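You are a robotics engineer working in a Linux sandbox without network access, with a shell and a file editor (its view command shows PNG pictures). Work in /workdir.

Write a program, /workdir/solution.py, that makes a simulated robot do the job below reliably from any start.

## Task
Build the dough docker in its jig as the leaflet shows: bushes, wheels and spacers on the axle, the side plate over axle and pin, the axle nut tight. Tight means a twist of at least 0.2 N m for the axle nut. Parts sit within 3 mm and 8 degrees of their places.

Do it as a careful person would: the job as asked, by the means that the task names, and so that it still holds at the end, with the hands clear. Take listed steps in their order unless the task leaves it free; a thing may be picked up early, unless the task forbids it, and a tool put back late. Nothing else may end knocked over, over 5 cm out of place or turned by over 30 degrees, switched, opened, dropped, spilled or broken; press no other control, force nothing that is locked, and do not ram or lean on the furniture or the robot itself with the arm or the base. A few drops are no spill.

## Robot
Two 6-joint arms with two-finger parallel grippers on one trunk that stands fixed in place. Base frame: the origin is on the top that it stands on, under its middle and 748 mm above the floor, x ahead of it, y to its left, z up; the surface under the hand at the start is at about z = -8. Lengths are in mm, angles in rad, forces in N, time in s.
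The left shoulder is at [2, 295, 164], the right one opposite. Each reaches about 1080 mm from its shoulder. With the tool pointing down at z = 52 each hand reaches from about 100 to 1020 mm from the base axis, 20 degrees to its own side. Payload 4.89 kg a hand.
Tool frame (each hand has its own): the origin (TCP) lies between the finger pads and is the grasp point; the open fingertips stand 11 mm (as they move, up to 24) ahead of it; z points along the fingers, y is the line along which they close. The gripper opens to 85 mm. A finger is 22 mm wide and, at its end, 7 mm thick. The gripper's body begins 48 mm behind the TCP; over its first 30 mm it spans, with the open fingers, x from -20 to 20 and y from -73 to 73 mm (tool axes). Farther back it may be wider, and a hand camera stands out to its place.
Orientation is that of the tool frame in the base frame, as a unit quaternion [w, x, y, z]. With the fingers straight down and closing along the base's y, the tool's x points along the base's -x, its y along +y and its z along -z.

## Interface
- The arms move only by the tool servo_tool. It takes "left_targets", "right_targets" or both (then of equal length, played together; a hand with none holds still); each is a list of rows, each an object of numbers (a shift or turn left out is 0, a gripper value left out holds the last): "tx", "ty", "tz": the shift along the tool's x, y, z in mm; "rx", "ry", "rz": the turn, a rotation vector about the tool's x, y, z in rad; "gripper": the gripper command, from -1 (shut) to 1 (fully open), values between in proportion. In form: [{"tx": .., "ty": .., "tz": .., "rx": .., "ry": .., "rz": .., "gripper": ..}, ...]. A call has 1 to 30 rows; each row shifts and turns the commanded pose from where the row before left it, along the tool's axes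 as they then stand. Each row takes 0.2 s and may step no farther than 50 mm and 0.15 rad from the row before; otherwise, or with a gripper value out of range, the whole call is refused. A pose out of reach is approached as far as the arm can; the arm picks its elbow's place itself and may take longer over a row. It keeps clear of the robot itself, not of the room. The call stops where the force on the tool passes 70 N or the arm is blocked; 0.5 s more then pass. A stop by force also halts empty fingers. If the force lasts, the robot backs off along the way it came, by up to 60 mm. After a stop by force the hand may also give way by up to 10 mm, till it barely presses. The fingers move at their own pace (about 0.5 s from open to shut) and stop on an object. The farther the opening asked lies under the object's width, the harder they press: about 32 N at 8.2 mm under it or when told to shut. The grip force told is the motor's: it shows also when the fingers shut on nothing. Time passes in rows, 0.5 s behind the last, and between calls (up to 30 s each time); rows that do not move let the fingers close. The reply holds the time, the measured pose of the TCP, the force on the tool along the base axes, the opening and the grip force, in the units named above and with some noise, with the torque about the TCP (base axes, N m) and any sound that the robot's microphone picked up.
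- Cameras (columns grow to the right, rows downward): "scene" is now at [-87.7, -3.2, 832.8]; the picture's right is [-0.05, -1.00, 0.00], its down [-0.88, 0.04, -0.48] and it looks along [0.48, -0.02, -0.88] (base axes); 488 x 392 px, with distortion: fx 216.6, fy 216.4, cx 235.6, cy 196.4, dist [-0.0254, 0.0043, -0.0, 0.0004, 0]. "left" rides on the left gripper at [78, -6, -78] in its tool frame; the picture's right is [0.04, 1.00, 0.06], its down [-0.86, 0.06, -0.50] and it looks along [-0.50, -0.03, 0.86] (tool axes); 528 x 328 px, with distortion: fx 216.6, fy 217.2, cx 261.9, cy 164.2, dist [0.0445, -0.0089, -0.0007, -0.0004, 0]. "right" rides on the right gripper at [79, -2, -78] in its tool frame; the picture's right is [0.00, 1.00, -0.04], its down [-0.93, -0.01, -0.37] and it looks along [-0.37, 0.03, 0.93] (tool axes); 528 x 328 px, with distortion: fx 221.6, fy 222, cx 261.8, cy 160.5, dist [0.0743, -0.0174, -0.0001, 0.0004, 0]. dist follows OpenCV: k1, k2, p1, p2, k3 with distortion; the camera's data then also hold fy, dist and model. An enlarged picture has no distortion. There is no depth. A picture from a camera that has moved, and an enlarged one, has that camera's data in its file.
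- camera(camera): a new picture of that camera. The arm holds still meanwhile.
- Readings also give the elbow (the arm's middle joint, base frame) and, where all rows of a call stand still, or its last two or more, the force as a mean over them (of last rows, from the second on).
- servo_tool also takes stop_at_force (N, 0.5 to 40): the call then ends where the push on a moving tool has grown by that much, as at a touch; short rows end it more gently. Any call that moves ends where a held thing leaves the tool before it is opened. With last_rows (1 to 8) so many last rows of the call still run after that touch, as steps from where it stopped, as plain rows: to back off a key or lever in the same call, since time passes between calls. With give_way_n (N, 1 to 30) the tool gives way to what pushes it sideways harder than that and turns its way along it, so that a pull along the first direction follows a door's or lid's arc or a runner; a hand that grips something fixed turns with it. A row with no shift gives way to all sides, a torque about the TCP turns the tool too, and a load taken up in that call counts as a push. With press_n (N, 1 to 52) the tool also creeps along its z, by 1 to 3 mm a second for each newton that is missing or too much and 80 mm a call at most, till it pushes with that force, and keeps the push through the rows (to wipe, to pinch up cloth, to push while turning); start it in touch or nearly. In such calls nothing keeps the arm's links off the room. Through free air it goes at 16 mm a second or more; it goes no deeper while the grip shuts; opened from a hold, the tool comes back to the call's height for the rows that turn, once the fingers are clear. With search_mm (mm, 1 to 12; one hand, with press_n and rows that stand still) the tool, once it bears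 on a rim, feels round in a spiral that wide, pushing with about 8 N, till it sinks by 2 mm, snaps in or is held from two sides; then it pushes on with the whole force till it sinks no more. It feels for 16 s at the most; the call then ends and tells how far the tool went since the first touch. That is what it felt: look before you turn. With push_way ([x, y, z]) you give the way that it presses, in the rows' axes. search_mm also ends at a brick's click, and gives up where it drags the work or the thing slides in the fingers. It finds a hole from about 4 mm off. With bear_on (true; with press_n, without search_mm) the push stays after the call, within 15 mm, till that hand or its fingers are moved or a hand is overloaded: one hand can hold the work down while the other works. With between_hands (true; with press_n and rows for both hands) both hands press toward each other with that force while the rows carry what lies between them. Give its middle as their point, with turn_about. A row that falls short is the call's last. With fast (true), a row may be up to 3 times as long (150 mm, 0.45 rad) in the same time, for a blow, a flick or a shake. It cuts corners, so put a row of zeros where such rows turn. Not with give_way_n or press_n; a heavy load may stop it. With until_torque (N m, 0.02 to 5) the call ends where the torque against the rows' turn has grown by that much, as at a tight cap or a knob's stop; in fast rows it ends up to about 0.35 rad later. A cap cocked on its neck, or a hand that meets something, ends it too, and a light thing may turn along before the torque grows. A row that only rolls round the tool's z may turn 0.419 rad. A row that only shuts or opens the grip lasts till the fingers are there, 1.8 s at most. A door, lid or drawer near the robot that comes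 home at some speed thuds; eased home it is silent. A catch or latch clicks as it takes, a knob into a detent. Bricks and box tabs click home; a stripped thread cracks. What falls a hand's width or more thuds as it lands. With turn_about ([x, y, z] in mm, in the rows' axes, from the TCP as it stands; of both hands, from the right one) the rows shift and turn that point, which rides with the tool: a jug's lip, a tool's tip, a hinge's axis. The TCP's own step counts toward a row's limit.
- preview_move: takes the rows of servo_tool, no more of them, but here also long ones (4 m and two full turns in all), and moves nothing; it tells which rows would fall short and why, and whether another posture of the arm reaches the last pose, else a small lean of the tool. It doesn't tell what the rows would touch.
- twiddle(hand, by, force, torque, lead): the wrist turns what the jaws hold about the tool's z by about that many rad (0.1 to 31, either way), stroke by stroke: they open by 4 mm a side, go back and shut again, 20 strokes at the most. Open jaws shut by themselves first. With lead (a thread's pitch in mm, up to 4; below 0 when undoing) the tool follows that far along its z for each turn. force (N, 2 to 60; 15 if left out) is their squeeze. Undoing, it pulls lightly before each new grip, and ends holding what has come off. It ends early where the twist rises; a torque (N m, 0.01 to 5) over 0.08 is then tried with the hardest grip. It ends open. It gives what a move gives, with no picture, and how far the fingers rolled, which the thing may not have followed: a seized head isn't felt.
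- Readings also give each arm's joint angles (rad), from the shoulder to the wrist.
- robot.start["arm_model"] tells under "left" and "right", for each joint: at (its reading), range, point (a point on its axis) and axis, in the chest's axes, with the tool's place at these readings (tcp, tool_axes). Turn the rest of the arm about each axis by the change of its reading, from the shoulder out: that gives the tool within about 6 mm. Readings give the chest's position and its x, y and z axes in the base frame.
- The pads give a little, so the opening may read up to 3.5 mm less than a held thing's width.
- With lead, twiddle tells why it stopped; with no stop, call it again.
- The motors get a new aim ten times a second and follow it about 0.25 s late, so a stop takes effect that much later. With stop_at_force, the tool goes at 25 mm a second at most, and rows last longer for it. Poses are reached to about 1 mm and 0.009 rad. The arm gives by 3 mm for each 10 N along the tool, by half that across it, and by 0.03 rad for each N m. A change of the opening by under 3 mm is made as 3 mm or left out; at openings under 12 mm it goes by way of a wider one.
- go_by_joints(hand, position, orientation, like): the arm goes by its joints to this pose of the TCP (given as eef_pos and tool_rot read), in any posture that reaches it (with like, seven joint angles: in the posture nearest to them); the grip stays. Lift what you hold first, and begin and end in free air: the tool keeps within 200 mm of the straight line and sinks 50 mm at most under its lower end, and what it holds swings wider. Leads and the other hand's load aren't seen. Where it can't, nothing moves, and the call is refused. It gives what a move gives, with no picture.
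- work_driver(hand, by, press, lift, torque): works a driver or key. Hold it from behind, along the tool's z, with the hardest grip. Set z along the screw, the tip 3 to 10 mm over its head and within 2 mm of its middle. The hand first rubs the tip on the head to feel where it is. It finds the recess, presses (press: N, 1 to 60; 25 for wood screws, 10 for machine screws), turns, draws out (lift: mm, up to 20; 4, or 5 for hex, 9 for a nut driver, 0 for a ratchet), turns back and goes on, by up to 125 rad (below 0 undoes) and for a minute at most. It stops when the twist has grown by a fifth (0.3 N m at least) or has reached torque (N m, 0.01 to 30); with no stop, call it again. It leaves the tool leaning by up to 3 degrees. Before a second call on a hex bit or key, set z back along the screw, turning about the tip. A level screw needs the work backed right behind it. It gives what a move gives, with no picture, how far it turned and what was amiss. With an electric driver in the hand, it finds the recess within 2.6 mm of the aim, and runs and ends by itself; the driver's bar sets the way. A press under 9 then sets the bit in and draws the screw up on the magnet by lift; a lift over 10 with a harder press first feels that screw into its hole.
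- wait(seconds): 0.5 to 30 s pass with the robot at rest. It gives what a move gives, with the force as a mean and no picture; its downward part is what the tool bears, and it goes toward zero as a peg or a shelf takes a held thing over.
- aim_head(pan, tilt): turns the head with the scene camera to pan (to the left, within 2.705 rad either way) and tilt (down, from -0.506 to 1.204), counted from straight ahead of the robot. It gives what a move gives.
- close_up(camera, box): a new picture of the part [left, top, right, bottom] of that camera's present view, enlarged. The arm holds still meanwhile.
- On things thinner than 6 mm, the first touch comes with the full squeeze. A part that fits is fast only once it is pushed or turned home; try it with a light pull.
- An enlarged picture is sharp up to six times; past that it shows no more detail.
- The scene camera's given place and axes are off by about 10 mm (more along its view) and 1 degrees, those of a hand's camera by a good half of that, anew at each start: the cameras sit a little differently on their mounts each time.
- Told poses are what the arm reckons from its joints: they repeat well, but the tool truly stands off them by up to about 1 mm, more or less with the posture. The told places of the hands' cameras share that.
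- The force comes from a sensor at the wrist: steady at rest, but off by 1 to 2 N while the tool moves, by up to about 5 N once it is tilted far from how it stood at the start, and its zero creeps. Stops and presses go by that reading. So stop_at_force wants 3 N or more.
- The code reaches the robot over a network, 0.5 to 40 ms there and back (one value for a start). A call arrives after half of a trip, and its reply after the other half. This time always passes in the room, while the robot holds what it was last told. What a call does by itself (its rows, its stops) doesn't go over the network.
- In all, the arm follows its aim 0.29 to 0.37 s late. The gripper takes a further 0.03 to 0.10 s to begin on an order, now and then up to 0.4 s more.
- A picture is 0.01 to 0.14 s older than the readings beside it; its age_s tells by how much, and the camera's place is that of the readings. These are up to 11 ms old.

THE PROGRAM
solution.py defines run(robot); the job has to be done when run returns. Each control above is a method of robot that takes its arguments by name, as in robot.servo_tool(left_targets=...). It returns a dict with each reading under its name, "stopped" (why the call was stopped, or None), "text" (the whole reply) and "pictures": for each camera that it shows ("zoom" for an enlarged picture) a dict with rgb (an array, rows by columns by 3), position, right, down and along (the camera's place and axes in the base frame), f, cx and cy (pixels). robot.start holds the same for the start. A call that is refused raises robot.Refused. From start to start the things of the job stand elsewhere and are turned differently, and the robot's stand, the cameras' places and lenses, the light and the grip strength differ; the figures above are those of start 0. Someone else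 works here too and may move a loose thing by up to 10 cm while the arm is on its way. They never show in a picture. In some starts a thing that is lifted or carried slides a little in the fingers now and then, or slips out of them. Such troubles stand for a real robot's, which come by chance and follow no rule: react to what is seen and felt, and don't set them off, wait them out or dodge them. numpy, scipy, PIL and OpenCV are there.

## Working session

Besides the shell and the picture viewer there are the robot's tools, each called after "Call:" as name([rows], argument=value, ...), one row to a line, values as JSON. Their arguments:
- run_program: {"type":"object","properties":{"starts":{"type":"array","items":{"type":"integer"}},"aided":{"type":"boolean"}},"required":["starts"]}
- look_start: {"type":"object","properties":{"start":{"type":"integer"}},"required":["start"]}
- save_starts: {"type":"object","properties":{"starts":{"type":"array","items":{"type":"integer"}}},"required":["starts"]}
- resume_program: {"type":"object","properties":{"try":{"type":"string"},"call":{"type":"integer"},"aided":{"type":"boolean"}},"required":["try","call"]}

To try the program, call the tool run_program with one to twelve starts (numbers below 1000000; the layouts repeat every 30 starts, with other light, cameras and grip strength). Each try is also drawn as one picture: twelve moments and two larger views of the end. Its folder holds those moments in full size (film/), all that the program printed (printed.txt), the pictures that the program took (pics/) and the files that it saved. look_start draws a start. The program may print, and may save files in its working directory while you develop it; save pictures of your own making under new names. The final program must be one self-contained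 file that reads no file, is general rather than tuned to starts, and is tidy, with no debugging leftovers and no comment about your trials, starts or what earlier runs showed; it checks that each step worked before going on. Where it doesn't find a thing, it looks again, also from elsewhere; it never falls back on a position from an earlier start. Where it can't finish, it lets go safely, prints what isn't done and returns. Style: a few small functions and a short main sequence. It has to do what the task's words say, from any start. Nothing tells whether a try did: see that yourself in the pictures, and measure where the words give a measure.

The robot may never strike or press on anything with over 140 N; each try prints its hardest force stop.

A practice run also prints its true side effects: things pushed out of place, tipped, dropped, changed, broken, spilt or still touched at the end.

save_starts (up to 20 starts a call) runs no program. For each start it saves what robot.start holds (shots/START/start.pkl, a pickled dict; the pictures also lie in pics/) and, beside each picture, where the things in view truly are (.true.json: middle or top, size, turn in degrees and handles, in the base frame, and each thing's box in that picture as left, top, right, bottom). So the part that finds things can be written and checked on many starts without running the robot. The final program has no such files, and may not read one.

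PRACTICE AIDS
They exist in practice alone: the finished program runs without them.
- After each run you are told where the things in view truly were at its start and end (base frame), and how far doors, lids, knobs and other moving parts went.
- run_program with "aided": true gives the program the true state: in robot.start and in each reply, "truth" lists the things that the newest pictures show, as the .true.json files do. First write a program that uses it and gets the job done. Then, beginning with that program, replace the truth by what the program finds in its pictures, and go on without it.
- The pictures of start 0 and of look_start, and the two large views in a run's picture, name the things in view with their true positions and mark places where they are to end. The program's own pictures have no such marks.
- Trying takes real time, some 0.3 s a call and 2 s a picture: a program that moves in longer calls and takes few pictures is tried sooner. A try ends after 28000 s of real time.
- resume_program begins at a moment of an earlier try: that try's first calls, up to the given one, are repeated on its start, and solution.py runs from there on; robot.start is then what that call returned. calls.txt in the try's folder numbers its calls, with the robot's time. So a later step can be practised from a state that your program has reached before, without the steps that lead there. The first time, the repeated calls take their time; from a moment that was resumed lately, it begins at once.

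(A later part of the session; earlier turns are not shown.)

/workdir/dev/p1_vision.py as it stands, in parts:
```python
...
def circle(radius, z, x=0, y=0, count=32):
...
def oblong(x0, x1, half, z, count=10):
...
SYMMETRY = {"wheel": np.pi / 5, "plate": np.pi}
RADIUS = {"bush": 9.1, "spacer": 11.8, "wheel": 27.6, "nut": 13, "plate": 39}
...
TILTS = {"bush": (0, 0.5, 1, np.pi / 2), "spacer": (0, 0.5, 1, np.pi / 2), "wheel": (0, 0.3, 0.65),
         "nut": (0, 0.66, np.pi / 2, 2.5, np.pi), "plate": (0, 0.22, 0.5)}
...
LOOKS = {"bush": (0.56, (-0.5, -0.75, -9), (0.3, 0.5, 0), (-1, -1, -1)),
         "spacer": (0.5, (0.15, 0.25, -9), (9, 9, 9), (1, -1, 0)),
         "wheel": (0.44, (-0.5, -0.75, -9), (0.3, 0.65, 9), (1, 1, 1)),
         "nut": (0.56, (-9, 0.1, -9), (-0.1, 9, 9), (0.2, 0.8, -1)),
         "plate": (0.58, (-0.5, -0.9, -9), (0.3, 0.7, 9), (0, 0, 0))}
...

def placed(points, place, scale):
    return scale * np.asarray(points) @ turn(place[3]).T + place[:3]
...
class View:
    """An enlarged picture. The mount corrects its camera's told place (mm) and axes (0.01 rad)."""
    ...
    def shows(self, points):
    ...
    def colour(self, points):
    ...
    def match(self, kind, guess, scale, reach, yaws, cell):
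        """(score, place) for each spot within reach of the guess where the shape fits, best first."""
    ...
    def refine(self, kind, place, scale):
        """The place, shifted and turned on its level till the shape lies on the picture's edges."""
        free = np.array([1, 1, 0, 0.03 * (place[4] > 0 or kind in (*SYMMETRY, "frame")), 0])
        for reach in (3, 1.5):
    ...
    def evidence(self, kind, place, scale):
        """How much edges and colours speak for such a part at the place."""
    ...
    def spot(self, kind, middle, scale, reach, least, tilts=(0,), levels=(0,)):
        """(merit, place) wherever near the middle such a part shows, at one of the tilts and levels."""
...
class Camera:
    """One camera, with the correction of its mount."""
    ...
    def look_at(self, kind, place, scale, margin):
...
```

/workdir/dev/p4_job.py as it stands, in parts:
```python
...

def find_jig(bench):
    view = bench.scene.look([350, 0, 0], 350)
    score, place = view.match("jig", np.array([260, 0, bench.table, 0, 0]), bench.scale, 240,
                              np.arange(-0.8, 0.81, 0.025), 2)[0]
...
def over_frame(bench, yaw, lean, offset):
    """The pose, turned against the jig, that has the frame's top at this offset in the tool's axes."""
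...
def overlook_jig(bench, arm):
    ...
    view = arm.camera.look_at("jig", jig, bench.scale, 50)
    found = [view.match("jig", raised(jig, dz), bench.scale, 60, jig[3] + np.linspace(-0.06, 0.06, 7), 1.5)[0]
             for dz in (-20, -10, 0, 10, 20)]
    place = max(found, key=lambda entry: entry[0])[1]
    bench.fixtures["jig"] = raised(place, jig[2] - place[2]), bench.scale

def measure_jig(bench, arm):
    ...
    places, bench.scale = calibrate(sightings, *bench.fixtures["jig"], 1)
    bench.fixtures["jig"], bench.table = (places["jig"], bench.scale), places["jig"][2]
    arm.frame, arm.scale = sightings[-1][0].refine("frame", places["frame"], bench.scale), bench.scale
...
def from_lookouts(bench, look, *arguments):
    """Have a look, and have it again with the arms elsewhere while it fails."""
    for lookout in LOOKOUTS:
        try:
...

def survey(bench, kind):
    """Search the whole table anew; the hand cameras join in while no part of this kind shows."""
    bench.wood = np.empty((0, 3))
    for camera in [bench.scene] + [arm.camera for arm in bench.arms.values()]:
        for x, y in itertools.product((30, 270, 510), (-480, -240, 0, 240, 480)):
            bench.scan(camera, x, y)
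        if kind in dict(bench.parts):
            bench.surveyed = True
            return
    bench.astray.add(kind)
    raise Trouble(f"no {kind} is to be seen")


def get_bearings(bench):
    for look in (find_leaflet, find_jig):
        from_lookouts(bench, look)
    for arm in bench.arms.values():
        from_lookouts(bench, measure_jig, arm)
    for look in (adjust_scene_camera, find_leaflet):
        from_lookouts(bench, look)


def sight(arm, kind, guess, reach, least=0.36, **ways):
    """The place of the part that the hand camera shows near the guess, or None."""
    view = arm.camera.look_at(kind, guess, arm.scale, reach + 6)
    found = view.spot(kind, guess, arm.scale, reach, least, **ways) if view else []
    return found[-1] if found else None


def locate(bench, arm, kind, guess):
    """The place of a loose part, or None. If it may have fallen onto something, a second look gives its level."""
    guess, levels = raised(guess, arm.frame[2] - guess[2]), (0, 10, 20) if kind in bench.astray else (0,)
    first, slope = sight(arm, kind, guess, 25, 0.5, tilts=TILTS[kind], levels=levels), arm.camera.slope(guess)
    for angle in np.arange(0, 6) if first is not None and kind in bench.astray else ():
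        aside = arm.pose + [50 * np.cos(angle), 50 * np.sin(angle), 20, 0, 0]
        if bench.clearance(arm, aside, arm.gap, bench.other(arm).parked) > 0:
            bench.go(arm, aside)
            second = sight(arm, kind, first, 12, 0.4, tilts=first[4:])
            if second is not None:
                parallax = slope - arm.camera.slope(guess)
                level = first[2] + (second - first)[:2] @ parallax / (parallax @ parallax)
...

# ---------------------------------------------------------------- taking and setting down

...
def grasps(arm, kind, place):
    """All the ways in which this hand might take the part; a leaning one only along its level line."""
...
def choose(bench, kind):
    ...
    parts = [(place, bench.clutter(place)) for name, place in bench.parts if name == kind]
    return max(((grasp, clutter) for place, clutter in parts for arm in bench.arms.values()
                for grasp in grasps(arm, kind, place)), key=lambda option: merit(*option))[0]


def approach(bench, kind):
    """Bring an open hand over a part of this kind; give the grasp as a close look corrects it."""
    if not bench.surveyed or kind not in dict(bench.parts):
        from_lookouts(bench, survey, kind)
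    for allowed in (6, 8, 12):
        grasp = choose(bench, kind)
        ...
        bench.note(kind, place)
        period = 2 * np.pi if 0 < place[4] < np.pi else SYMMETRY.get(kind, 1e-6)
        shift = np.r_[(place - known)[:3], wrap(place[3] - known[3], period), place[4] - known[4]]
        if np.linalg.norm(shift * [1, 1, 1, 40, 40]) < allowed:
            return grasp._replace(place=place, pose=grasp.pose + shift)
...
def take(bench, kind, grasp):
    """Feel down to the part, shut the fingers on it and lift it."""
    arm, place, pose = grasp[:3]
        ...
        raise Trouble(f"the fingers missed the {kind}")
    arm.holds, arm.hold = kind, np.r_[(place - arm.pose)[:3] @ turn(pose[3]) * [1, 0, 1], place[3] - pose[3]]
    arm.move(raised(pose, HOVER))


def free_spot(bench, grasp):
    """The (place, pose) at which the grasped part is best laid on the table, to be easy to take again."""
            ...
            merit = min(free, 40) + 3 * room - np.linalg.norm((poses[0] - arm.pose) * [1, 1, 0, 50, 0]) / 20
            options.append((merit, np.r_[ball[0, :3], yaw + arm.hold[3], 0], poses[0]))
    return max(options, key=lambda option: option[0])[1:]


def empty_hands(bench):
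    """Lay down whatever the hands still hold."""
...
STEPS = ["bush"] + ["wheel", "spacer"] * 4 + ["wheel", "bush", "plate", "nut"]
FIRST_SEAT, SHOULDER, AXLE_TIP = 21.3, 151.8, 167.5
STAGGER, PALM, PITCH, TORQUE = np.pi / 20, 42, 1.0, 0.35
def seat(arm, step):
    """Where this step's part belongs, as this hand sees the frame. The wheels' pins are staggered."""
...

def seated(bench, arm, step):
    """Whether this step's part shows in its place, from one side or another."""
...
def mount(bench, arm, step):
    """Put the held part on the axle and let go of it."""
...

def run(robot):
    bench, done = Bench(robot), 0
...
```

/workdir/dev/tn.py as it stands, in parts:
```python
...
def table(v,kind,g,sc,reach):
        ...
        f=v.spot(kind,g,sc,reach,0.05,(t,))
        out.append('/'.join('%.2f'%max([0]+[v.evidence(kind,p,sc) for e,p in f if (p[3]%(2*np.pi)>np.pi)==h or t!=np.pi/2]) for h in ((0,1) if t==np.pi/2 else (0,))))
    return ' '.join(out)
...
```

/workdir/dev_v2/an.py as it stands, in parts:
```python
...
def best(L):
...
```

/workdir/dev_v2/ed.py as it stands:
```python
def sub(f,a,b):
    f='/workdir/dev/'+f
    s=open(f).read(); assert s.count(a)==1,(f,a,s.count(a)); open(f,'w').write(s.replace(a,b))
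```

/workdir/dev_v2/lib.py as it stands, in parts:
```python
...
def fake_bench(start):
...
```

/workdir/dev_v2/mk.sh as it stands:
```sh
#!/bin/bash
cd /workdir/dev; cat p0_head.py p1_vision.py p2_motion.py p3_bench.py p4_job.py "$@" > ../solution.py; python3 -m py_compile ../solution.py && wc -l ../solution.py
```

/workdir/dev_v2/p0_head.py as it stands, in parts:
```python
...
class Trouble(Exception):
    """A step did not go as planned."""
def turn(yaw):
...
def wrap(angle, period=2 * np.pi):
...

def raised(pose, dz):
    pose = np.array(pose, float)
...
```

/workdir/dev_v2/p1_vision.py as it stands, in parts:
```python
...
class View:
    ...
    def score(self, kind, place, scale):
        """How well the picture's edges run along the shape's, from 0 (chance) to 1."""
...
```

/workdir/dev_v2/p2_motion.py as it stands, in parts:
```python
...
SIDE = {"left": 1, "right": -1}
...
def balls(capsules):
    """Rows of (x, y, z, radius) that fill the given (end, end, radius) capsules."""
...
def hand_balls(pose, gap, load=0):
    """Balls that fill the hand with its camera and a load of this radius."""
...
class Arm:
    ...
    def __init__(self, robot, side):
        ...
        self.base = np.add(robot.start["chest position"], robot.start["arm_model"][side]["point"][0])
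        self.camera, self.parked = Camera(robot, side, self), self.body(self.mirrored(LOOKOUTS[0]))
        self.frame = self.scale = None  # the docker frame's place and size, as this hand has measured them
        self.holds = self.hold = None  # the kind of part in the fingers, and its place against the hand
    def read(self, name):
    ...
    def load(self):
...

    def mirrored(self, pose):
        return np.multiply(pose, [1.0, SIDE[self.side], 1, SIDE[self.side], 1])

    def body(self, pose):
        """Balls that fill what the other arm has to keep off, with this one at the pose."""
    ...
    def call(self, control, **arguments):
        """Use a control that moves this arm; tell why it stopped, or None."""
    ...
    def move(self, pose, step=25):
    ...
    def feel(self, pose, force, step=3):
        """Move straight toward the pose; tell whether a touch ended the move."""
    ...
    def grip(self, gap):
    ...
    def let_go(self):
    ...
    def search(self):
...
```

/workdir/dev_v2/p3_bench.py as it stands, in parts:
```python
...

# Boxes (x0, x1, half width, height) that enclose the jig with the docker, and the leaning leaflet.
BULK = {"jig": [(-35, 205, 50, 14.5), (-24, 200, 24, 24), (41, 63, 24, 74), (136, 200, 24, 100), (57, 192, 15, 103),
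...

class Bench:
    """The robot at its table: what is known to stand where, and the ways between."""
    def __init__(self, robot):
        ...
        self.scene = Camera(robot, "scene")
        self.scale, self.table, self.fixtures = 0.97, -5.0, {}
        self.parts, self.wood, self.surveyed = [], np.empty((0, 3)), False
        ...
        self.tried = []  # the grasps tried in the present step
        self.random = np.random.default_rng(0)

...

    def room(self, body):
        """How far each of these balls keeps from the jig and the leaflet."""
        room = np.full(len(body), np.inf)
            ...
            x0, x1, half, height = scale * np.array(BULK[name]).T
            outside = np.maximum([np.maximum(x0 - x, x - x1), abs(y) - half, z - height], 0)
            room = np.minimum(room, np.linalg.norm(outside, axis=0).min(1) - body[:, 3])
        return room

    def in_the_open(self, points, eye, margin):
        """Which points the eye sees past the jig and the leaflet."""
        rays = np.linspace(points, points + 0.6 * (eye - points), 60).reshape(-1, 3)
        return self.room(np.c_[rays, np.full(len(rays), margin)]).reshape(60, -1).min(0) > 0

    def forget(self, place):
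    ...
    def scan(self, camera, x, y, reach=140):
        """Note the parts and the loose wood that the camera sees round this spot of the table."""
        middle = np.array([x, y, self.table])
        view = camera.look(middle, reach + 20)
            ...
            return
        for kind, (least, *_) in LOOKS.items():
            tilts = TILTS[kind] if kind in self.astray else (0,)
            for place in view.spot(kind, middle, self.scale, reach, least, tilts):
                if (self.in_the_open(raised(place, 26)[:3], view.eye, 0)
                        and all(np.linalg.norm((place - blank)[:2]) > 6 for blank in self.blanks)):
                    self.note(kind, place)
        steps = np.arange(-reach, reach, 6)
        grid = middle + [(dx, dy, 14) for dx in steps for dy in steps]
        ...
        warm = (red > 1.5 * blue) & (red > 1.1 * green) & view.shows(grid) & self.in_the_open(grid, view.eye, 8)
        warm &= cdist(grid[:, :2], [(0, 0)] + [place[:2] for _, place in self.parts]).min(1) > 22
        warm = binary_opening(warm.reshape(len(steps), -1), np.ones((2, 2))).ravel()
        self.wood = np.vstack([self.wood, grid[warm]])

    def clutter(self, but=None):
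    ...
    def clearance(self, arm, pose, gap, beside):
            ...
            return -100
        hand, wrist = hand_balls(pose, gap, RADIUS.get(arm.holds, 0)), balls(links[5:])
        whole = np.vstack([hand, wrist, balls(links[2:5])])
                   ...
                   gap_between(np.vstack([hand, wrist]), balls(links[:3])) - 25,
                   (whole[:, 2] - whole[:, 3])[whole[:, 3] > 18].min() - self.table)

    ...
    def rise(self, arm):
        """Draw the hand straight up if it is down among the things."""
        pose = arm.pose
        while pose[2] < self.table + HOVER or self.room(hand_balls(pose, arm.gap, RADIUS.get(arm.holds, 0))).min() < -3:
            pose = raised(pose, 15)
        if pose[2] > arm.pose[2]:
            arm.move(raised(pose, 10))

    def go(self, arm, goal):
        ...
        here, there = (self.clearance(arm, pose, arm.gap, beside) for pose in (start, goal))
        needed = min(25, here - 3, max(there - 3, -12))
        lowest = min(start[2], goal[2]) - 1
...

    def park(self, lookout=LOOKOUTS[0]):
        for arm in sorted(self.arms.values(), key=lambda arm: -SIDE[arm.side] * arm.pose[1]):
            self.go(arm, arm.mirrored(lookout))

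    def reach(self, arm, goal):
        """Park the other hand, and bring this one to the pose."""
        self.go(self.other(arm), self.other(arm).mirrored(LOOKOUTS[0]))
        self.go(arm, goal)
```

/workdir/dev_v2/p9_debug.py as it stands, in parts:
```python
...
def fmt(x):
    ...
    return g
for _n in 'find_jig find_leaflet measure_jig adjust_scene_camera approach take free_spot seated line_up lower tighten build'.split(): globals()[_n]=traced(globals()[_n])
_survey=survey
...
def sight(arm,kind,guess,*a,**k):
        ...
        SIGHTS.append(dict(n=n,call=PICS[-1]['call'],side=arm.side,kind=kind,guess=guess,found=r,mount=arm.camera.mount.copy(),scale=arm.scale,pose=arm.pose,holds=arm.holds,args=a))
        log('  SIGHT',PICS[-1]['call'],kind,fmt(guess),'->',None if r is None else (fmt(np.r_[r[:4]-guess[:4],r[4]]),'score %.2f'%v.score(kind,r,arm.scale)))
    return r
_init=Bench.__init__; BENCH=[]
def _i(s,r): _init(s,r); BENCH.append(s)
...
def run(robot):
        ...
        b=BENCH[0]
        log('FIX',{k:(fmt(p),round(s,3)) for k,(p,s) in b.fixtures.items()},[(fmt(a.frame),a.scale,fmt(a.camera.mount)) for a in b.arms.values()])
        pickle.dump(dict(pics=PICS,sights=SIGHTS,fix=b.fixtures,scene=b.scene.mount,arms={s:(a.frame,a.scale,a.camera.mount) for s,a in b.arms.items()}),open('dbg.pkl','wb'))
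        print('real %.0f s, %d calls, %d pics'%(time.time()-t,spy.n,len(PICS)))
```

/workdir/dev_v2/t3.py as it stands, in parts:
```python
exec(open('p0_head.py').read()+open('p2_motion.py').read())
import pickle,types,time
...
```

View /tmp/m.png

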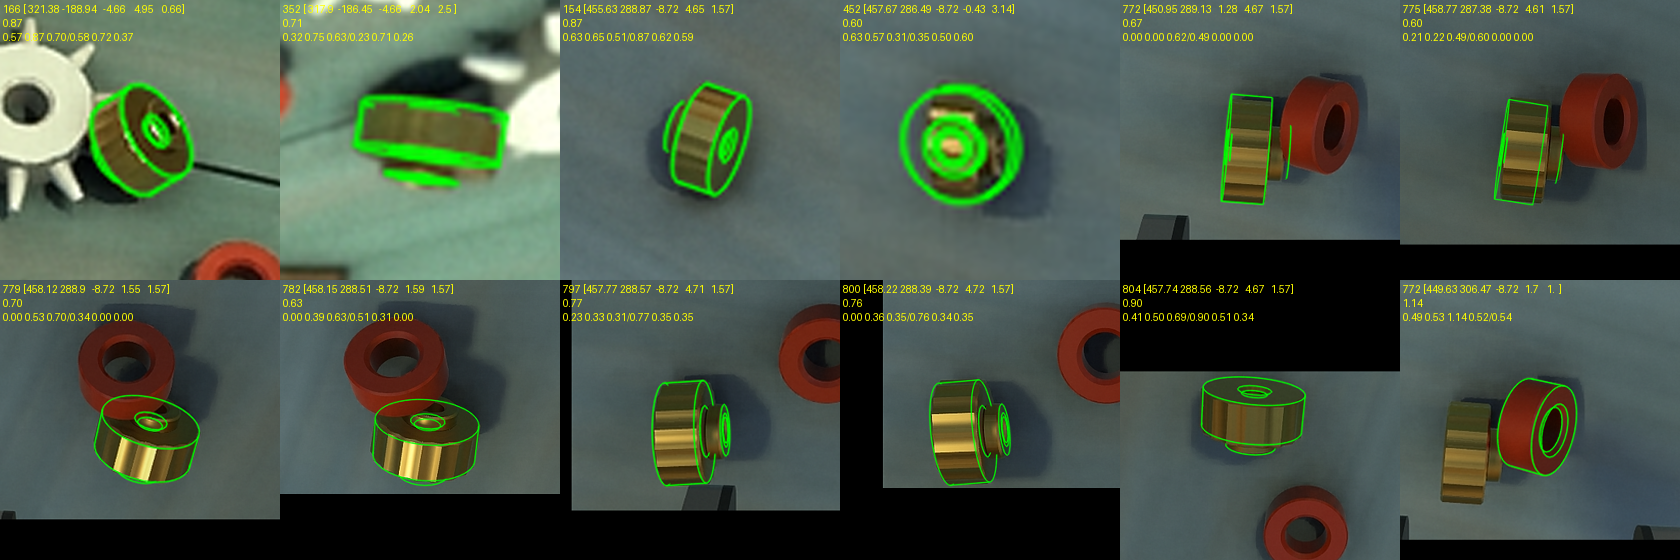

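```bash
cd /workdir; for s in 4 5; do grep -B6 -A10 "^> tighten" runs/012_start$s/log.txt | cut -c1-330; done; grep -A3 "^   [0-9]* twidd" runs/012_start1/log.txt | cut -c1-330
```

```text
  SIGHT 423 nut [286.9 -30.0 186.6 -0.21] -> ('[0.3 -0.6 0.0 0.21]', 'score 0.63')
   424 servo r t592 1  [288.4, -31.0, 196.2] F [0.0, 0.1, -0.8] gap 24.0 28.3  
< line_up [288.0 -30.1 179.1 -0.21 0.00] cpu 0.1
> lower (right,[288.0 -30.1 179.1 -0.21 0.00],8.9)
   425 servo r t595 10 {'stop_at_force': 9} [287.5, -29.8, 185.9] F [0.0, 0.1, 0.6] gap 24.0 29.1 stopped in row 10 (right hand): the force on the tool changed by as much as was asked 
< lower None cpu 0.0
> tighten (right,[288.0 -30.1 179.1 -0.21 0.00])
   426 twidd r t658 0 {'hand': 'right', 'by': 20, 'lead': 1.0, 'torque': 0.35} [287.7, -29.7, 184.0] F [0.0, 0.4, -0.1] gap 37.2 0.1  ['fingers rolled: 17.453', 'strokes: 7']
   427 twidd r t721 0 {'hand': 'right', 'by': 20, 'lead': 1.0, 'torque': 0.35} [287.9, -29.9, 182.3] F [0.4, 0.1, -0.4] gap 37.2 0.1  ['fingers rolled: 15.708', 'strokes: 6']
   428 twidd r t776 0 {'hand': 'right', 'by': 20, 'lead': 1.0, 'torque': 0.35} [287.3, -30.5, 180.1] F [0.1, 0.1, -0.3] gap 36.8 0.0 the twist at the wrist rose to the torque asked for ['fingers rolled: 9.774', 'strokes: 6']
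< tighten None cpu 0.3
   429 servo r t778 1  [287.3, -30.5, 180.1] F [0.4, 0.2, -0.3] gap 48.8 0.1  
   430 servo r t778 2  [286.9, -30.3, 214.9] F [0.7, -0.2, -0.2] gap 48.8 0.0  
> seated (right,12)
   432 servo r t780 6  [268.3, -26.7, 204.9] F [0.4, 0.5, -0.3] gap 48.8 0.1  
  SIGHT 433 nut [287.6 -30.6 151.6 -0.20] -> None
   435 servo r t782 6  [272.5, -56.9, 205.5] F [0.7, 0.4, -0.3] gap 48.8 0.1  
  SIGHT 467 nut [181.4 -76.5 185.8 -0.04] -> ('[-0.0 -0.4 0.0 0.04]', 'score 0.62')
   468 servo r t708 1  [181.8, -75.3, 194.5] F [0.5, 0.3, -0.6] gap 25.2 24.1  
< line_up [181.9 -75.7 177.7 -0.04 0.00] cpu 0.1
> lower (right,[181.9 -75.7 177.7 -0.04 0.00],9.2)
   469 servo r t710 10 {'stop_at_force': 9} [181.7, -75.2, 184.5] F [1.1, 0.2, 0.4] gap 24.9 23.8 stopped in row 10 (right hand): the force on the tool changed by as much as was asked 
< lower None cpu 0.0
> tighten (right,[181.9 -75.7 177.7 -0.04 0.00])
   470 twidd r t773 0 {'hand': 'right', 'by': 20, 'lead': 1.0, 'torque': 0.35} [181.6, -76.4, 180.5] F [1.1, 0.0, -0.6] gap 38.1 0.1  ['fingers rolled: 17.453', 'strokes: 7']
   471 twidd r t834 0 {'hand': 'right', 'by': 20, 'lead': 1.0, 'torque': 0.35} [181.8, -76.5, 176.6] F [0.6, -0.1, -0.6] gap 37.5 0.1  ['fingers rolled: 15.708', 'strokes: 6']
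   472 twidd r t898 0 {'hand': 'right', 'by': 20, 'lead': 1.0, 'torque': 0.35} [182.1, -76.4, 175.5] F [0.8, 0.2, -0.1] gap 37.2 0.0  ['fingers rolled: 15.708', 'strokes: 6']
   473 twidd r t936 0 {'hand': 'right', 'by': 20, 'lead': 1.0, 'torque': 0.35} [181.7, -74.9, 175.3] F [0.9, 0.4, -0.5] gap 37.5 0.2 the twist at the wrist rose to the torque asked for ['fingers rolled: 3.613', 'strokes: 4']
< tighten None cpu 0.4
   474 servo r t937 1  [181.7, -74.9, 175.3] F [0.8, 0.4, -0.3] gap 49.6 0.0  
   475 servo r t938 2  [181.6, -74.7, 213.9] F [0.9, 0.4, -0.8] gap 49.6 0.1  
> seated (right,12)
   477 servo r t939 3  [162.1, -75.3, 204.8] F [0.4, 0.5, -0.2] gap 49.6 0.1  
  SIGHT 478 nut [181.6 -76.1 150.8 -0.04] -> None
   452 twidd l t747 0 {'hand': 'left', 'by': 20, 'lead': 1.0, 'torque': 0.35} [279.7, -67.7, 179.2] F [-1.3, -0.8, 0.1] gap 36.0 0.1  ['fingers rolled: 19.373', 'strokes: 7']
   453 twidd l t811 0 {'hand': 'left', 'by': 20, 'lead': 1.0, 'torque': 0.35} [280.2, -67.3, 176.9] F [-2.2, -0.3, 0.0] gap 36.0 0.0  ['fingers rolled: 15.708', 'strokes: 6']
   454 twidd l t859 0 {'hand': 'left', 'by': 20, 'lead': 1.0, 'torque': 0.35} [280.3, -66.6, 175.0] F [-1.5, -0.5, -0.6] gap 36.0 0.1 the twist at the wrist rose to the torque asked for ['fingers rolled: 8.796', 'strokes: 5']
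< tighten None cpu 0.3
   455 servo l t860 1  [280.3, -66.6, 175.0] F [-1.0, -0.5, -0.6] gap 48.0 0.1  
   456 servo l t861 2  [280.2, -66.3, 211.2] F [-1.2, 0.2, -1.1] gap 48.0 0.1  
```

```bash
cd /workdir/dev; python3 - <<'E'
from ed import sub
sub('p1_vision.py','0.03 * (place[4] > 0 or','0.03 * (0 < place[4] < np.pi or')
sub('p1_vision.py','''def placed(points, place, scale):''','''def change(kind, old, new):
    """The least shift, turn and tilt that bring a part from one place to the other."""
    period = 2 * np.pi if 0 < new[4] < np.pi else SYMMETRY.get(kind, 1e-6)
    return np.r_[(new - old)[:3], wrap(new[3] - old[3], period), new[4] - old[4]]


def placed(points, place, scale):''')
sub('p0_head.py','''def raised(pose, dz):''','''def best(options):
    """What the best of these (merit, thing) pairs holds; None if there are none."""
    return max(options, key=lambda option: option[0], default=(0, None))[1]


def raised(pose, dz):''')
# arms
sub('p2_motion.py','''        self.camera, self.parked = Camera(robot, side, self), self.body(self.mirrored(LOOKOUTS[0]))
''','''        self.camera = Camera(robot, side, self)
        self.lookouts = self.parked = None  # its poses for searching the table, and its body at the first of them
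''')
sub('p2_motion.py','''    def mirrored(self, pose):
        return np.multiply(pose, [1.0, SIDE[self.side], 1, SIDE[self.side], 1])

''','')
s=open('p3_bench.py').read()
a=s.index('# Boxes (x0'); b=s.index('class Bench')
s=s[:a]+'''HALF_DEPTH, HALF_LENGTH = 448, 615  # of the table, which has walls behind it and at its right end
# Boxes (x0, x1, half width, height) that enclose the jig with the docker, the leaning leaflet and the walls.
BULK = {"jig": [(-35, 205, 50, 14.5), (-24, 200, 24, 24), (41, 63, 24, 74), (136, 200, 24, 100), (57, 192, 15, 103),
                (-28, 28, 14, 138), (-22, 22, 22, 138), (-14, 14, 28, 138), (-13, 65, 13, 170)],
        "leaflet": [(x - 101, 100, 214, 1.7 * (x + 16)) for x in range(0, 160, 16)],
        "back wall": [(HALF_DEPTH - 15, 3000, 3000, 3000)], "end wall": [(HALF_LENGTH - 15, 3000, 3000, 3000)]}
# Poses of the left hand (the right one mirrors them) from which, or past which, the table is searched.
LOOKOUTS = [(500, 400, 400, 0, 0), (440, 160, 420, 0, 0), (380, 330, 300, -1.5, 0.3), (400, 480, 300, 0.5, 0.4)]
HOVER = 72


'''+s[b:]
open('p3_bench.py','w').write(s)
sub('p3_bench.py','self.scale, self.table, self.fixtures = 0.97, -5.0, {}','self.scale, self.table, self.fixtures = 0.97, np.array([340.0, 0, -5, 0, 0]), {}')
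sub('p3_bench.py','''keeps from the jig and the leaflet."""''','''keeps from the fixtures; below 0 where it is in one."""''')
sub('p3_bench.py','''            outside = np.maximum([np.maximum(x0 - x, x - x1), abs(y) - half, z - height], 0)
            room = np.minimum(room, np.linalg.norm(outside, axis=0).min(1) - body[:, 3])
''','''            outside = np.array([np.maximum(x0 - x, x - x1), abs(y) - half, z - height])
            distance = np.linalg.norm(np.maximum(outside, 0), axis=0) + np.minimum(outside.max(0), 0)
            room = np.minimum(room, distance.min(1) - body[:, 3])
''')
sub('p3_bench.py','''        """Which points the eye sees past the jig and the leaflet."""
        rays = np.linspace(points, points + 0.6 * (eye - points), 60).reshape(-1, 3)
        return self.room(np.c_[rays, np.full(len(rays), margin)]).reshape(60, -1).min(0) > 0
''','''        """Which points lie over the table, where the eye sees them past the fixtures."""
        rays = np.linspace(points, points + 0.6 * (eye - points), 60).reshape(-1, 3)
        within = (abs((points - self.table[:3]) @ turn(self.table[3])) < [HALF_DEPTH, HALF_LENGTH, np.inf]).all(-1)
        return within & (self.room(np.c_[rays, np.full(len(rays), margin)]).reshape(60, -1).min(0) > 0)
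''')
sub('p3_bench.py','np.array([x, y, self.table])','np.array([x, y, self.table[2]])')
sub('p3_bench.py','''        for kind, (least, *_) in LOOKS.items():
            tilts = TILTS[kind] if kind in self.astray else (0,)
            for place in view.spot(kind, middle, self.scale, reach, least, tilts):
                if (self.in_the_open(raised(place, 26)[:3], view.eye, 0)
                        and all(np.linalg.norm((place - blank)[:2]) > 6 for blank in self.blanks)):
                    self.note(kind, place)
''','''        found = [(merit, kind, place) for kind, (least, *_) in LOOKS.items() for merit, place
                 in view.spot(kind, middle, self.scale, reach, least, TILTS[kind] if kind in self.astray else (0,))]
        for _, kind, place in sorted(found, key=lambda entry: entry[0]):
            if (self.in_the_open(raised(place, 26)[:3], view.eye, 0)
                    and all(np.linalg.norm((place - blank)[:2]) > 6 for blank in self.blanks)):
                self.note(kind, place)
''')
sub('p3_bench.py','''        warm &= cdist(grid[:, :2], [(0, 0)] + [place[:2] for _, place in self.parts]).min(1) > 22
        warm = binary_opening(warm.reshape(len(steps), -1), np.ones((2, 2))).ravel()
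        self.wood = np.vstack([self.wood, grid[warm]])
''','''        wood = np.vstack([self.wood, grid[binary_opening(warm.reshape(len(steps), -1), np.ones((2, 2))).ravel()]])
        self.wood = wood[cdist(wood[:, :2], [(0, 0)] + [place[:2] for _, place in self.parts]).min(1) > 22]
''')
sub('p3_bench.py','[whole[:, 3] > 18].min() - self.table)','[whole[:, 3] > 18].min() - self.table[2])')
sub('p3_bench.py','''        pose = arm.pose
        while pose[2] < self.table + HOVER or self.room(hand_balls(pose, arm.gap, RADIUS.get(arm.holds, 0))).min() < -3:
            pose = raised(pose, 15)
        if pose[2] > arm.pose[2]:
            arm.move(raised(pose, 10))
''','''        for dz in range(0, 200, 10):
            pose = raised(arm.pose, dz)
            if pose[2] > self.table[2] + HOVER - 10 and self.room(arm.hand(pose, arm.gap)).min() > -3:
                return arm.move(raised(pose, 30)) if dz else None
''')
sub('p3_bench.py','hand, wrist = hand_balls(pose, gap, RADIUS.get(arm.holds, 0)), balls(links[5:])','hand, wrist = arm.hand(pose, gap), balls(links[5:])')
sub('p2_motion.py','''    def body(self, pose):''','''    def hand(self, pose, gap):
        return hand_balls(pose, gap, RADIUS.get(self.holds, 0))

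    def body(self, pose):''')
sub('p3_bench.py','max(there - 3, -12)','max(there - 3, -4)')
sub('p3_bench.py','''    def park(self, lookout=LOOKOUTS[0]):''','''    def park(self, lookout=0):''')
sub('p3_bench.py','arm.mirrored(lookout))','arm.lookouts[lookout])')
sub('p3_bench.py','self.other(arm).mirrored(LOOKOUTS[0]))','self.other(arm).lookouts[0])')

s=open('p4_job.py').read()
s=s.replace('bench.table, 0, 0]','bench.table[2], 0, 0]').replace('bench.fixtures["jig"], bench.table = (','bench.fixtures["jig"], bench.table[2] = (')
open('p4_job.py','w').write(s)
sub('p4_job.py','''def find_jig(bench):''','''def find_table(bench):
    """Find the table as the oblong whose rim is cooler in colour than what lies beyond; note the walls."""
    def contrast(place, band):
        rims = [placed(oblong(-HALF_DEPTH - d, HALF_DEPTH + d, HALF_LENGTH + d, 0, 40), place, 1) for d in (-band, band)]
        inside, outside = (np.log(view.colour(rim) + 5) @ [-1, 0.75, 0.25] for rim in rims)
        return np.clip(inside - outside, -0.2, 0.2).mean()

    view = bench.scene.look(bench.table[:3], 900)
    for band in (28, 12):
        places = [bench.table + band * np.array([x, y, 0, yaw / 400, 0])
                  for x, y, yaw in itertools.product(range(-5, 6), repeat=3)]
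        bench.table = best((contrast(place, band), place) for place in places)
    bench.fixtures.update({"back wall": (bench.table, 1), "end wall": (bench.table - [0, 0, 0, np.pi / 2, 0], 1)})


def place_lookouts(bench):
    """Give each arm its lookouts, drawn in as far as the walls ask."""
    for arm in bench.arms.values():
        arm.lookouts = np.multiply(LOOKOUTS, [1.0, SIDE[arm.side], 1, SIDE[arm.side], 1])
        for pose in arm.lookouts:
            while bench.room(hand_balls(pose, 85)).min() < 30:
                pose[:2] *= 0.98
        arm.parked = arm.body(arm.lookouts[0])


def find_jig(bench):''')
sub('p4_job.py','''    found = [view.match("jig", raised(jig, dz), bench.scale, 60, jig[3] + np.linspace(-0.06, 0.06, 7), 1.5)[0]
             for dz in (-20, -10, 0, 10, 20)]
    place = max(found, key=lambda entry: entry[0])[1]
''','''    place = best(view.match("jig", raised(jig, dz), bench.scale, 60, jig[3] + np.linspace(-0.06, 0.06, 7), 1.5)[0]
                 for dz in (-20, -10, 0, 10, 20))
''')
sub('p4_job.py','for lookout in LOOKOUTS:','for lookout in list(range(len(LOOKOUTS))) * 2:')
s=open('p4_job.py').read()
a=s.index('def survey('); b=s.index('# ---------------------------------------------------------------- taking')
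s=s[:a]+'''def survey(bench, kind):
    """Search the whole table anew; the hand cameras join in while no part of this kind shows."""
    bench.wood = np.empty((0, 3))
    for camera in [bench.scene] + [arm.camera for arm in bench.arms.values()]:
        for tile in itertools.product((-290, -30, 230), range(-520, 521, 260)):
            bench.scan(camera, *(bench.table[:2] + tile))
        if kind in dict(bench.parts):
            bench.surveyed = True
            return
    bench.astray.add(kind)
    if (abs(bench.arms["left"].pose - bench.arms["left"].lookouts[-1]) < 5).all():
        bench.blanks = []
    raise Trouble(f"no {kind} is to be seen")


def get_bearings(bench):
    find_table(bench)
    place_lookouts(bench)
    for look in (find_leaflet, find_jig):
        from_lookouts(bench, look)
    for arm in bench.arms.values():
        from_lookouts(bench, measure_jig, arm)
    for look in (adjust_scene_camera, find_leaflet):
        from_lookouts(bench, look)


def sightings(arm, kind, guess, reach, least, *ways):
    """(merit, place) wherever the hand camera shows such a part near the guess."""
    view = arm.camera.look_at(kind, guess, arm.scale, reach + 6)
    return view.spot(kind, guess, arm.scale, reach, least, *ways) if view else []


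def sight(arm, kind, guess, reach):
    """The place of a level part that is expected near the guess, or None."""
    return best(sightings(arm, kind, guess, reach, 0.33, [tilt for tilt in TILTS[kind] if tilt % np.pi == 0]))


def locate(bench, arm, kind, guess):
    """The place of a loose part, or None. One that may have fallen onto something is looked at from two sides."""
    guess = raised(guess, arm.frame[2] - guess[2])
    if kind not in bench.astray:
        return best(sightings(arm, kind, guess, 25, 0.5, TILTS[kind]))
    asides = [arm.pose + np.r_[point, 0, 0] for point in circle(50, 20, count=8)]
    looks, slopes, pairs = [], [], []
    for pose in (arm.pose, best((bench.clearance(arm, p, arm.gap, bench.other(arm).parked), p) for p in asides)):
        bench.go(arm, pose)
        looks.append(sightings(arm, kind, guess, 25, 0.35, TILTS[kind], (0, 10, 20)))
        slopes.append(np.r_[arm.camera.slope(guess), 1, 0, 0])
    parallax = slopes[0] - slopes[1]
    for (merit, first), (more, second) in itertools.product(*looks):
        apart = change(kind, first, second + (first[2] - second[2]) * slopes[1])
        rise = apart @ parallax / (parallax @ parallax)
        rise = rise if first[2] + rise > guess[2] + 3 else guess[2] - first[2]
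        misfit = np.linalg.norm((apart - rise * parallax) * [1, 1, 0, 10, 40])
        pairs.append((merit + more - 0.04 * misfit, first + rise * slopes[0]))
    return best(pair for pair in pairs if pair[0] > 0.8)


'''+s[b:]
open('p4_job.py','w').write(s)
sub('p4_job.py','''    if not bench.surveyed or kind not in dict(bench.parts):
        from_lookouts(bench, survey, kind)
    for allowed''','''    for allowed''')
sub('p4_job.py','''        period = 2 * np.pi if 0 < place[4] < np.pi else SYMMETRY.get(kind, 1e-6)
        shift = np.r_[(place - known)[:3], wrap(place[3] - known[3], period), place[4] - known[4]]
''','''        shift = change(kind, known, place)
''')
sub('p4_job.py','''    return max(((grasp, clutter) for place, clutter in parts for arm in bench.arms.values()
                for grasp in grasps(arm, kind, place)), key=lambda option: merit(*option))[0]
''','''    return best((merit(grasp, clutter), grasp) for place, clutter in parts for arm in bench.arms.values()
                for grasp in grasps(arm, kind, place))
''')
sub('p4_job.py','''"""Feel down to the part, shut the fingers on it and lift it."""''','''"""Feel down to the part and shut the fingers on it."""''')
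sub('p4_job.py','''place[3] - pose[3]]
    arm.move(raised(pose, HOVER))
''','''place[3] - pose[3]]
''')
sub('p4_job.py','''            options.append((merit, np.r_[ball[0, :3], yaw + arm.hold[3], 0], poses[0]))
    return max(options, key=lambda option: option[0])[1:]
''','''            options.append((merit, (np.r_[ball[0, :3], yaw + arm.hold[3], 0], poses[0])))
    return best(options)
''')
s=open('p4_job.py').read()
a=s.index('def seated('); b=s.index('def run(')
s=s[:a]+'''def height_on_axle(bench, arm, step):
    """How far above its seat this step's part shows on the axle: 0 if it is home, None if it isn't there."""
    kind, goal = STEPS[step], seat(arm, step)
    for yaw in (0, 0.7, -0.7):
        try:
            bench.reach(arm, over_frame(bench, yaw, -0.25, (-30, 0, 65)))
        except Trouble:
            continue
        for height in (0, headroom(arm, goal) - 4):
            place, slope = sight(arm, kind, raised(goal, height), 10), arm.camera.slope(raised(goal, height))
            if place is not None:
                offset = (goal - place)[:2]
                rise = offset @ slope / (slope @ slope) if height else 0
                if np.linalg.norm(offset - rise * slope) < 3:
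                    return height + rise
    return None


def line_up(bench, arm, goal):
    """Bring the held part over the axle and look how it sits; give the pose that puts it at the goal."""
    kind, pose = arm.holds, np.r_[goal[:2], goal[2] - arm.hold[2], goal[3], 0]
    bench.reach(arm, raised(pose, headroom(arm, goal) + 25))
    place = sight(arm, kind, arm.load, 12)
    if place is None or place[4] or np.linalg.norm((place - arm.load)[:2]) > 1.8 + 0.2 * len(bench.tried):
        raise Trouble(f"the {kind} has slid in the fingers")
    twist = change(kind, place, goal)[3]
    pose[:2], pose[3] = (goal[:3] + turn(twist) @ (arm.pose[:3] - place[:3]))[:2], arm.pose[3] + twist
    arm.move(raised(pose, headroom(arm, goal) + 6))
    return pose


def take_on_axle(bench, arm, step, height):
    """Grip a part where it is caught on the axle; give the pose that puts it in its seat."""
    kind = STEPS[step]
    grasp = next(grasp for grasp in grasps(arm, kind, raised(seat(arm, step), height)) if grasp.fit)
    bench.tried.append(grasp)
    arm.grip(grasp.opening)
    take(bench, kind, grasp)
    return raised(grasp.pose, -height)


def lower(arm, pose, enough):
    """Feel the held part down toward the pose, till it is no more than this much above it."""
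    aim, first = pose[:2], raised(pose, max(enough - 6, -2))
    for attempt in range(6):
        arm.feel(np.r_[aim, min(first[2], arm.pose[2]), first[3:]], 9, 1.5)
        if arm.pose[2] < pose[2] + enough:
            return
        if attempt > 1:
            arm.search()
        aim = arm.pose[:2]
    raise Trouble(f"the {arm.holds} does not go on")


def tighten(bench, arm):
    """Run the nut down till it is tight; one that has jammed before is eased off first."""
    arm.holds = None
    if bench.tight:
        bench.tight = False
        arm.call("twiddle", hand=arm.side, by=-6, lead=-PITCH)
    for _ in range(6):
        stop = arm.call("twiddle", hand=arm.side, by=20, lead=PITCH, torque=TORQUE)
        bench.tight = "torque asked" in (stop or "")
        if bench.tight:
            return


def push_home(bench, arm, step, pose):
    """Put the held part down the axle toward the pose and let go of it."""
    kind, above = STEPS[step], headroom(arm, seat(arm, step))
    lower(arm, pose, above - {"nut": 1.5, "plate": 11}.get(kind, 20))
    if kind == "nut":
        tighten(bench, arm)
    else:
        arm.feel(raised(pose, max(-2, above + arm.hold[2] - PALM)), 6)
    arm.let_go()
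    arm.move(raised(arm.pose, pose[2] + above + 25 - arm.pose[2]))


def attempt(bench, step, height):
    """Try once to fit this step's part: from where it is caught on the axle, or else from the table."""
    if height is not None:
        arm = bench.tried[-1].arm
        return push_home(bench, arm, step, take_on_axle(bench, arm, step, height))
    grasp = approach(bench, STEPS[step])
    take(bench, STEPS[step], grasp)
    bench.rise(grasp.arm)
    if grasp.fit:
        push_home(bench, grasp.arm, step, line_up(bench, grasp.arm, seat(grasp.arm, step)))


def build(bench, step):
    """Do one step of the leaflet, anew as long as its part doesn't show in its seat."""
    kind, height, bench.tried = STEPS[step], None, []
    for _ in range(20):
        if height is None and not (bench.surveyed and kind in dict(bench.parts)):
            from_lookouts(bench, survey, kind)
        try:
            attempt(bench, step, height)
        except Trouble as trouble:
            bench.mind(kind, trouble)
        height = None if empty_hands(bench) else height_on_axle(bench, bench.tried[-1].arm, step)
        if height == 0 and (bench.tight or kind != "nut"):
            return
    raise Trouble(f"the {kind} could not be fitted")


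'''+s[b:]
open('p4_job.py','w').write(s)
sub('p4_job.py','''def height_on_axle(''','''def headroom(arm, place):
    """How far the axle's tip stands above this place."""
    return arm.frame[2] + arm.scale * AXLE_TIP - place[2]


def height_on_axle(''')
E
sed -n '/^def empty_hands/,/^# ---/p' p4_job.py
```

```text
def empty_hands(bench):
    """Lay down whatever the hands still hold."""
    for arm in bench.arms.values():
        if arm.holds:
            place, pose = free_spot(bench, bench.tried[-1])
            bench.reach(arm, raised(pose, HOVER))
            if not arm.feel(raised(pose, 10), 5):
                arm.feel(raised(pose, -4), 4, 1)
            bench.note(arm.holds, place)
            arm.let_go()
            arm.move(raised(pose, HOVER))


# ---------------------------------------------------------------- building
```

```bash
cd /workdir/dev; python3 - <<'E'
from ed import sub
sub('p4_job.py','for lookout in list(range(len(LOOKOUTS))) * 2:','for lookout in range(len(LOOKOUTS)):')
sub('p4_job.py','''    if (abs(bench.arms["left"].pose - bench.arms["left"].lookouts[-1]) < 5).all():
        bench.blanks = []
    raise Trouble(f"no {kind} is to be seen")
''','''    raise Trouble(f"no {kind} is to be seen")


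def search(bench, kind):
    """See to it that a part of this kind is noted; places that showed none are tried again in the end."""
    if not bench.surveyed or kind not in dict(bench.parts):
        try:
            from_lookouts(bench, survey, kind)
        except Trouble:
            bench.blanks = []
            from_lookouts(bench, survey, kind)
''')
s=open('p4_job.py').read()
a=s.index('def empty_hands('); b=s.index('# ---------------------------------------------------------------- building')
s=s[:a]+'''def lay_down(bench, arm):
    """Lay the held part on a free spot of the table."""
    bench.rise(arm)
    place, pose = free_spot(bench, bench.tried[-1])
    bench.reach(arm, raised(pose, HOVER))
    if not arm.feel(raised(pose, 10), 5):
        arm.feel(raised(pose, -4), 4, 1)
    bench.note(arm.holds, place)
    arm.let_go()
    arm.move(raised(pose, HOVER))


'''+s[b:]
a=s.index('def attempt(')
s=s[:a]+'''def advance(bench, step, height):
    """Do what this step's part needs next: to be laid down, pushed on from this height on the axle, or fetched."""
    if bench.loaded_arm():
        return lay_down(bench, bench.loaded_arm())
    if height is not None:
        arm = bench.arm_at_axle()
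        return push_home(bench, arm, step, take_on_axle(bench, arm, step, height))
    grasp = approach(bench, STEPS[step])
    take(bench, STEPS[step], grasp)
    if grasp.fit:
        push_home(bench, grasp.arm, step, line_up(bench, grasp.arm, seat(grasp.arm, step)))


def build(bench, step):
    """Do one step of the leaflet, anew as long as its part doesn't show in its seat."""
    kind, height, bench.tried = STEPS[step], None, []
    for _ in range(36):
        if height is None and not bench.loaded_arm():
            search(bench, kind)
        try:
            advance(bench, step, height)
        except Trouble as trouble:
            print(f"step {step + 1}: {trouble}")
            if not bench.loaded_arm():
                bench.surveyed = False
                bench.astray.add(kind)
        arm = bench.arm_at_axle()
        height = height_on_axle(bench, arm, step) if arm and not arm.holds else None
        if height == 0 and (bench.tight or kind != "nut"):
            return
    raise Trouble(f"the {kind} could not be fitted")


def run(robot):
    bench, done = Bench(robot), 0
    try:
        get_bearings(bench)
        for step in range(len(STEPS)):
            build(bench, step)
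            done += 1
    except (Trouble, robot.Refused) as trouble:
        print(f"Stopped: {trouble}. Not fitted: {', '.join(STEPS[done:])}.")
    try:
        if bench.loaded_arm():
            lay_down(bench, bench.loaded_arm())
        bench.park()
    except (Trouble, robot.Refused) as trouble:
        print(f"The hands are not parked: {trouble}.")
'''
open('p4_job.py','w').write(s)
sub('p3_bench.py','''    def room(self, body):''','''    def loaded_arm(self):
        return next((arm for arm in self.arms.values() if arm.holds), None)

    def arm_at_axle(self):
        return next((arm for arm in self.arms.values()
                     if np.linalg.norm((arm.pose - raised(arm.frame, 200))[:3]) < 110), None)

    def room(self, body):''')
sub('p3_bench.py','''        self.random =''','''        self.tight = False  # whether the nut has taken the torque
        self.random =''')
s=open('p9_debug.py').read()
a=s.index("for _n in 'find_jig"); b=s.index('_init=Bench')
s=s[:a]+'''for _n in 'find_jig find_leaflet measure_jig adjust_scene_camera locate approach take free_spot height_on_axle take_on_axle line_up lower tighten build'.split(): globals()[_n]=traced(globals()[_n])
_survey=survey
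def survey(b,kind):
    t=time.process_time()
    try: _survey(b,kind)
    finally: log('SURVEY',kind,len(b.parts),fmt(sorted(b.parts,key=lambda p:p[0]!=kind)),'wood',len(b.wood),'cpu %.0f'%(time.process_time()-t))
_sightings=sightings
def sightings(arm,kind,guess,*a):
    n=len(PICS); f=_sightings(arm,kind,guess,*a); r=best(f)
    if len(PICS)>n:
        v=View(PICS[-1],arm.camera.mount)
        SIGHTS.append(dict(n=n,call=PICS[-1]['call'],side=arm.side,kind=kind,guess=guess,found=r,mount=arm.camera.mount.copy(),scale=arm.scale,pose=arm.pose,holds=arm.holds,args=a))
        T=[(t['centre'],t['tilt']) for t in PICS[-1]['truth'] or [] if kind in t['name'] and np.linalg.norm(t['centre']-raised(guess,7)[:3])<(35 if guess[2]<5 else 12)]
        log('  SIGHT',PICS[-1]['call'],kind,fmt(guess),'->',None if r is None else fmt(np.r_[r[:3]-guess[:3],r[3:]])+' ev %.2f'%v.evidence(kind,r,arm.scale),T or '')
    return f
'''+s[b:]
s=s.replace("log('FIX',","log('FIX',fmt(b.table),").replace("fix=b.fixtures,","fix=b.fixtures,table=b.table,")
open('p9_debug.py','w').write(s)
s=open('sv.py').read().replace("v.score(","v.evidence("); open('sv.py','w').write(s)
E
cd ..; python3 dev/reg.py
```

```text
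261 ['n', 'call', 'side', 'kind', 'guess', 'found', 'mount', 'scale', 'pose', 'holds', 'args', 'start', 'pic']
moved seat nut 459 [-0.08 -0.34] 0.6646395027512614
moved table nut 511 [0.45 0.08] 0.7704877771429158
moved table nut 641 [0.66 0.56] 0.7322553803311302
moved table nut 660 [-0.24 -0.67] 0.7181822211415155
('held', 'bush', True) 10 [0.67 0.67 0.69 0.7  0.7  0.76] 0.91
('held', 'nut', False) 18 [0.33 0.4  0.42 0.42 0.43 0.43] 0.73
('held', 'nut', True) 3 [0.76 0.84 0.86] 0.86
('held', 'plate', True) 5 [0.68 0.75 0.78 0.8  0.84] 0.84
('held', 'spacer', True) 20 [0.57 0.67 0.73 0.75 0.76 0.77] 0.94
('held', 'wheel', True) 26 [0.48 0.52 0.52 0.53 0.53 0.53] 0.69
('seat', 'bush', True) 10 [0.53 0.53 0.53 0.55 0.56 0.62] 0.7
('seat', 'nut', False) 10 [0. 0. 0. 0. 0. 0.] 0.79
('seat', 'nut', True) 2 [0.66 0.82] 0.82
('seat', 'plate', False) 3 [0.   0.13 0.17] 0.17
('seat', 'plate', True) 5 [0.62 0.65 0.71 0.73 0.76] 0.76
('seat', 'spacer', True) 20 [0.62 0.63 0.64 0.64 0.67 0.67] 0.8
('seat', 'wheel', True) 25 [0.53 0.57 0.58 0.6  0.6  0.61] 0.86
('table', 'bush', True) 12 [0.93 0.95 0.96 0.97 0.97 0.99] 1.09
('table', 'nut', True) 25 [0.72 0.73 0.76 0.77 0.81 0.85] 1.08
('table', 'plate', True) 8 [0.76 0.83 0.91 0.91 0.92 0.93] 0.98
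('table', 'spacer', True) 27 [0.98 0.98 1.   1.   1.   1.01] 1.18
('table', 'wheel', True) 32 [0.78 0.79 0.82 0.83 0.88 0.88] 1.01
```

```bash
cd /workdir; cat > dev/cand2.py <<'E'
import os; os.environ['OMP_NUM_THREADS']='1'
exec(open('/workdir/dev/tv.py').read())
cv2.setNumThreads(1)
from multiprocessing import Pool
NAME={'end bush':'bush','spacer ring':'spacer','pin wheel':'wheel','axle nut':'nut','side plate':'plate'}
J=[j for j,o in pickle.load(open('/workdir/dev/cand.pkl','rb'))]
TAB={0:(315,-75,-.1),30:(315,-75,-.1),1:(352,-62,.06),2:(365,-87,-.22),3:(365,-63,.03),4:(353,-25,-.19),5:(278,-63,-.03),6:(327,63,-.25),7:(327,-12,.1),9:(390,-38,-.16),10:(340,75,.16),11:(340,25,.09)}
b=fake_bench(pickle.load(open('/workdir/shots/0/start.pkl','rb')))
def work(n):
    name,p,m,middle,scale,T,fix=J[n]; v=View(p,m); out=[]
    t=TAB[int(name[1:] if name[0]=='d' else name[0])]; b.table=np.array([t[0],t[1],middle[2],t[2],0]); b.fixtures=fix
    for kind in TILTS:
        for e,place in v.spot(kind,middle,scale,140,0.35,TILTS[kind] if kind in('nut','bush') or n%4==0 else (0,)):
            near=[(np.hypot(*(np.array(t['centre'][:2])-place[:2])),t['tilt']) for t in T if NAME.get(t['name'])==kind]
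            dist,tt=min(near) if near else (999,0)
            if b.in_the_open(raised(place,26)[:3],v.eye,0): out.append(dict(n=n,name=name,kind=kind,merit=e,score=v.evidence(kind,place,scale),place=place,dist=dist,tt=tt))
    return out
with Pool(2) as P: R=P.map(work,range(len(J)),1)
pickle.dump(sum(R,[]),open('/workdir/dev/feat.pkl','wb')); print(len(R))
E
time python3 dev/cand2.py
```

```text
Still running in the background as job /tmp/bash_jobs.1000/7a780eddf54e (pid 4279).
```

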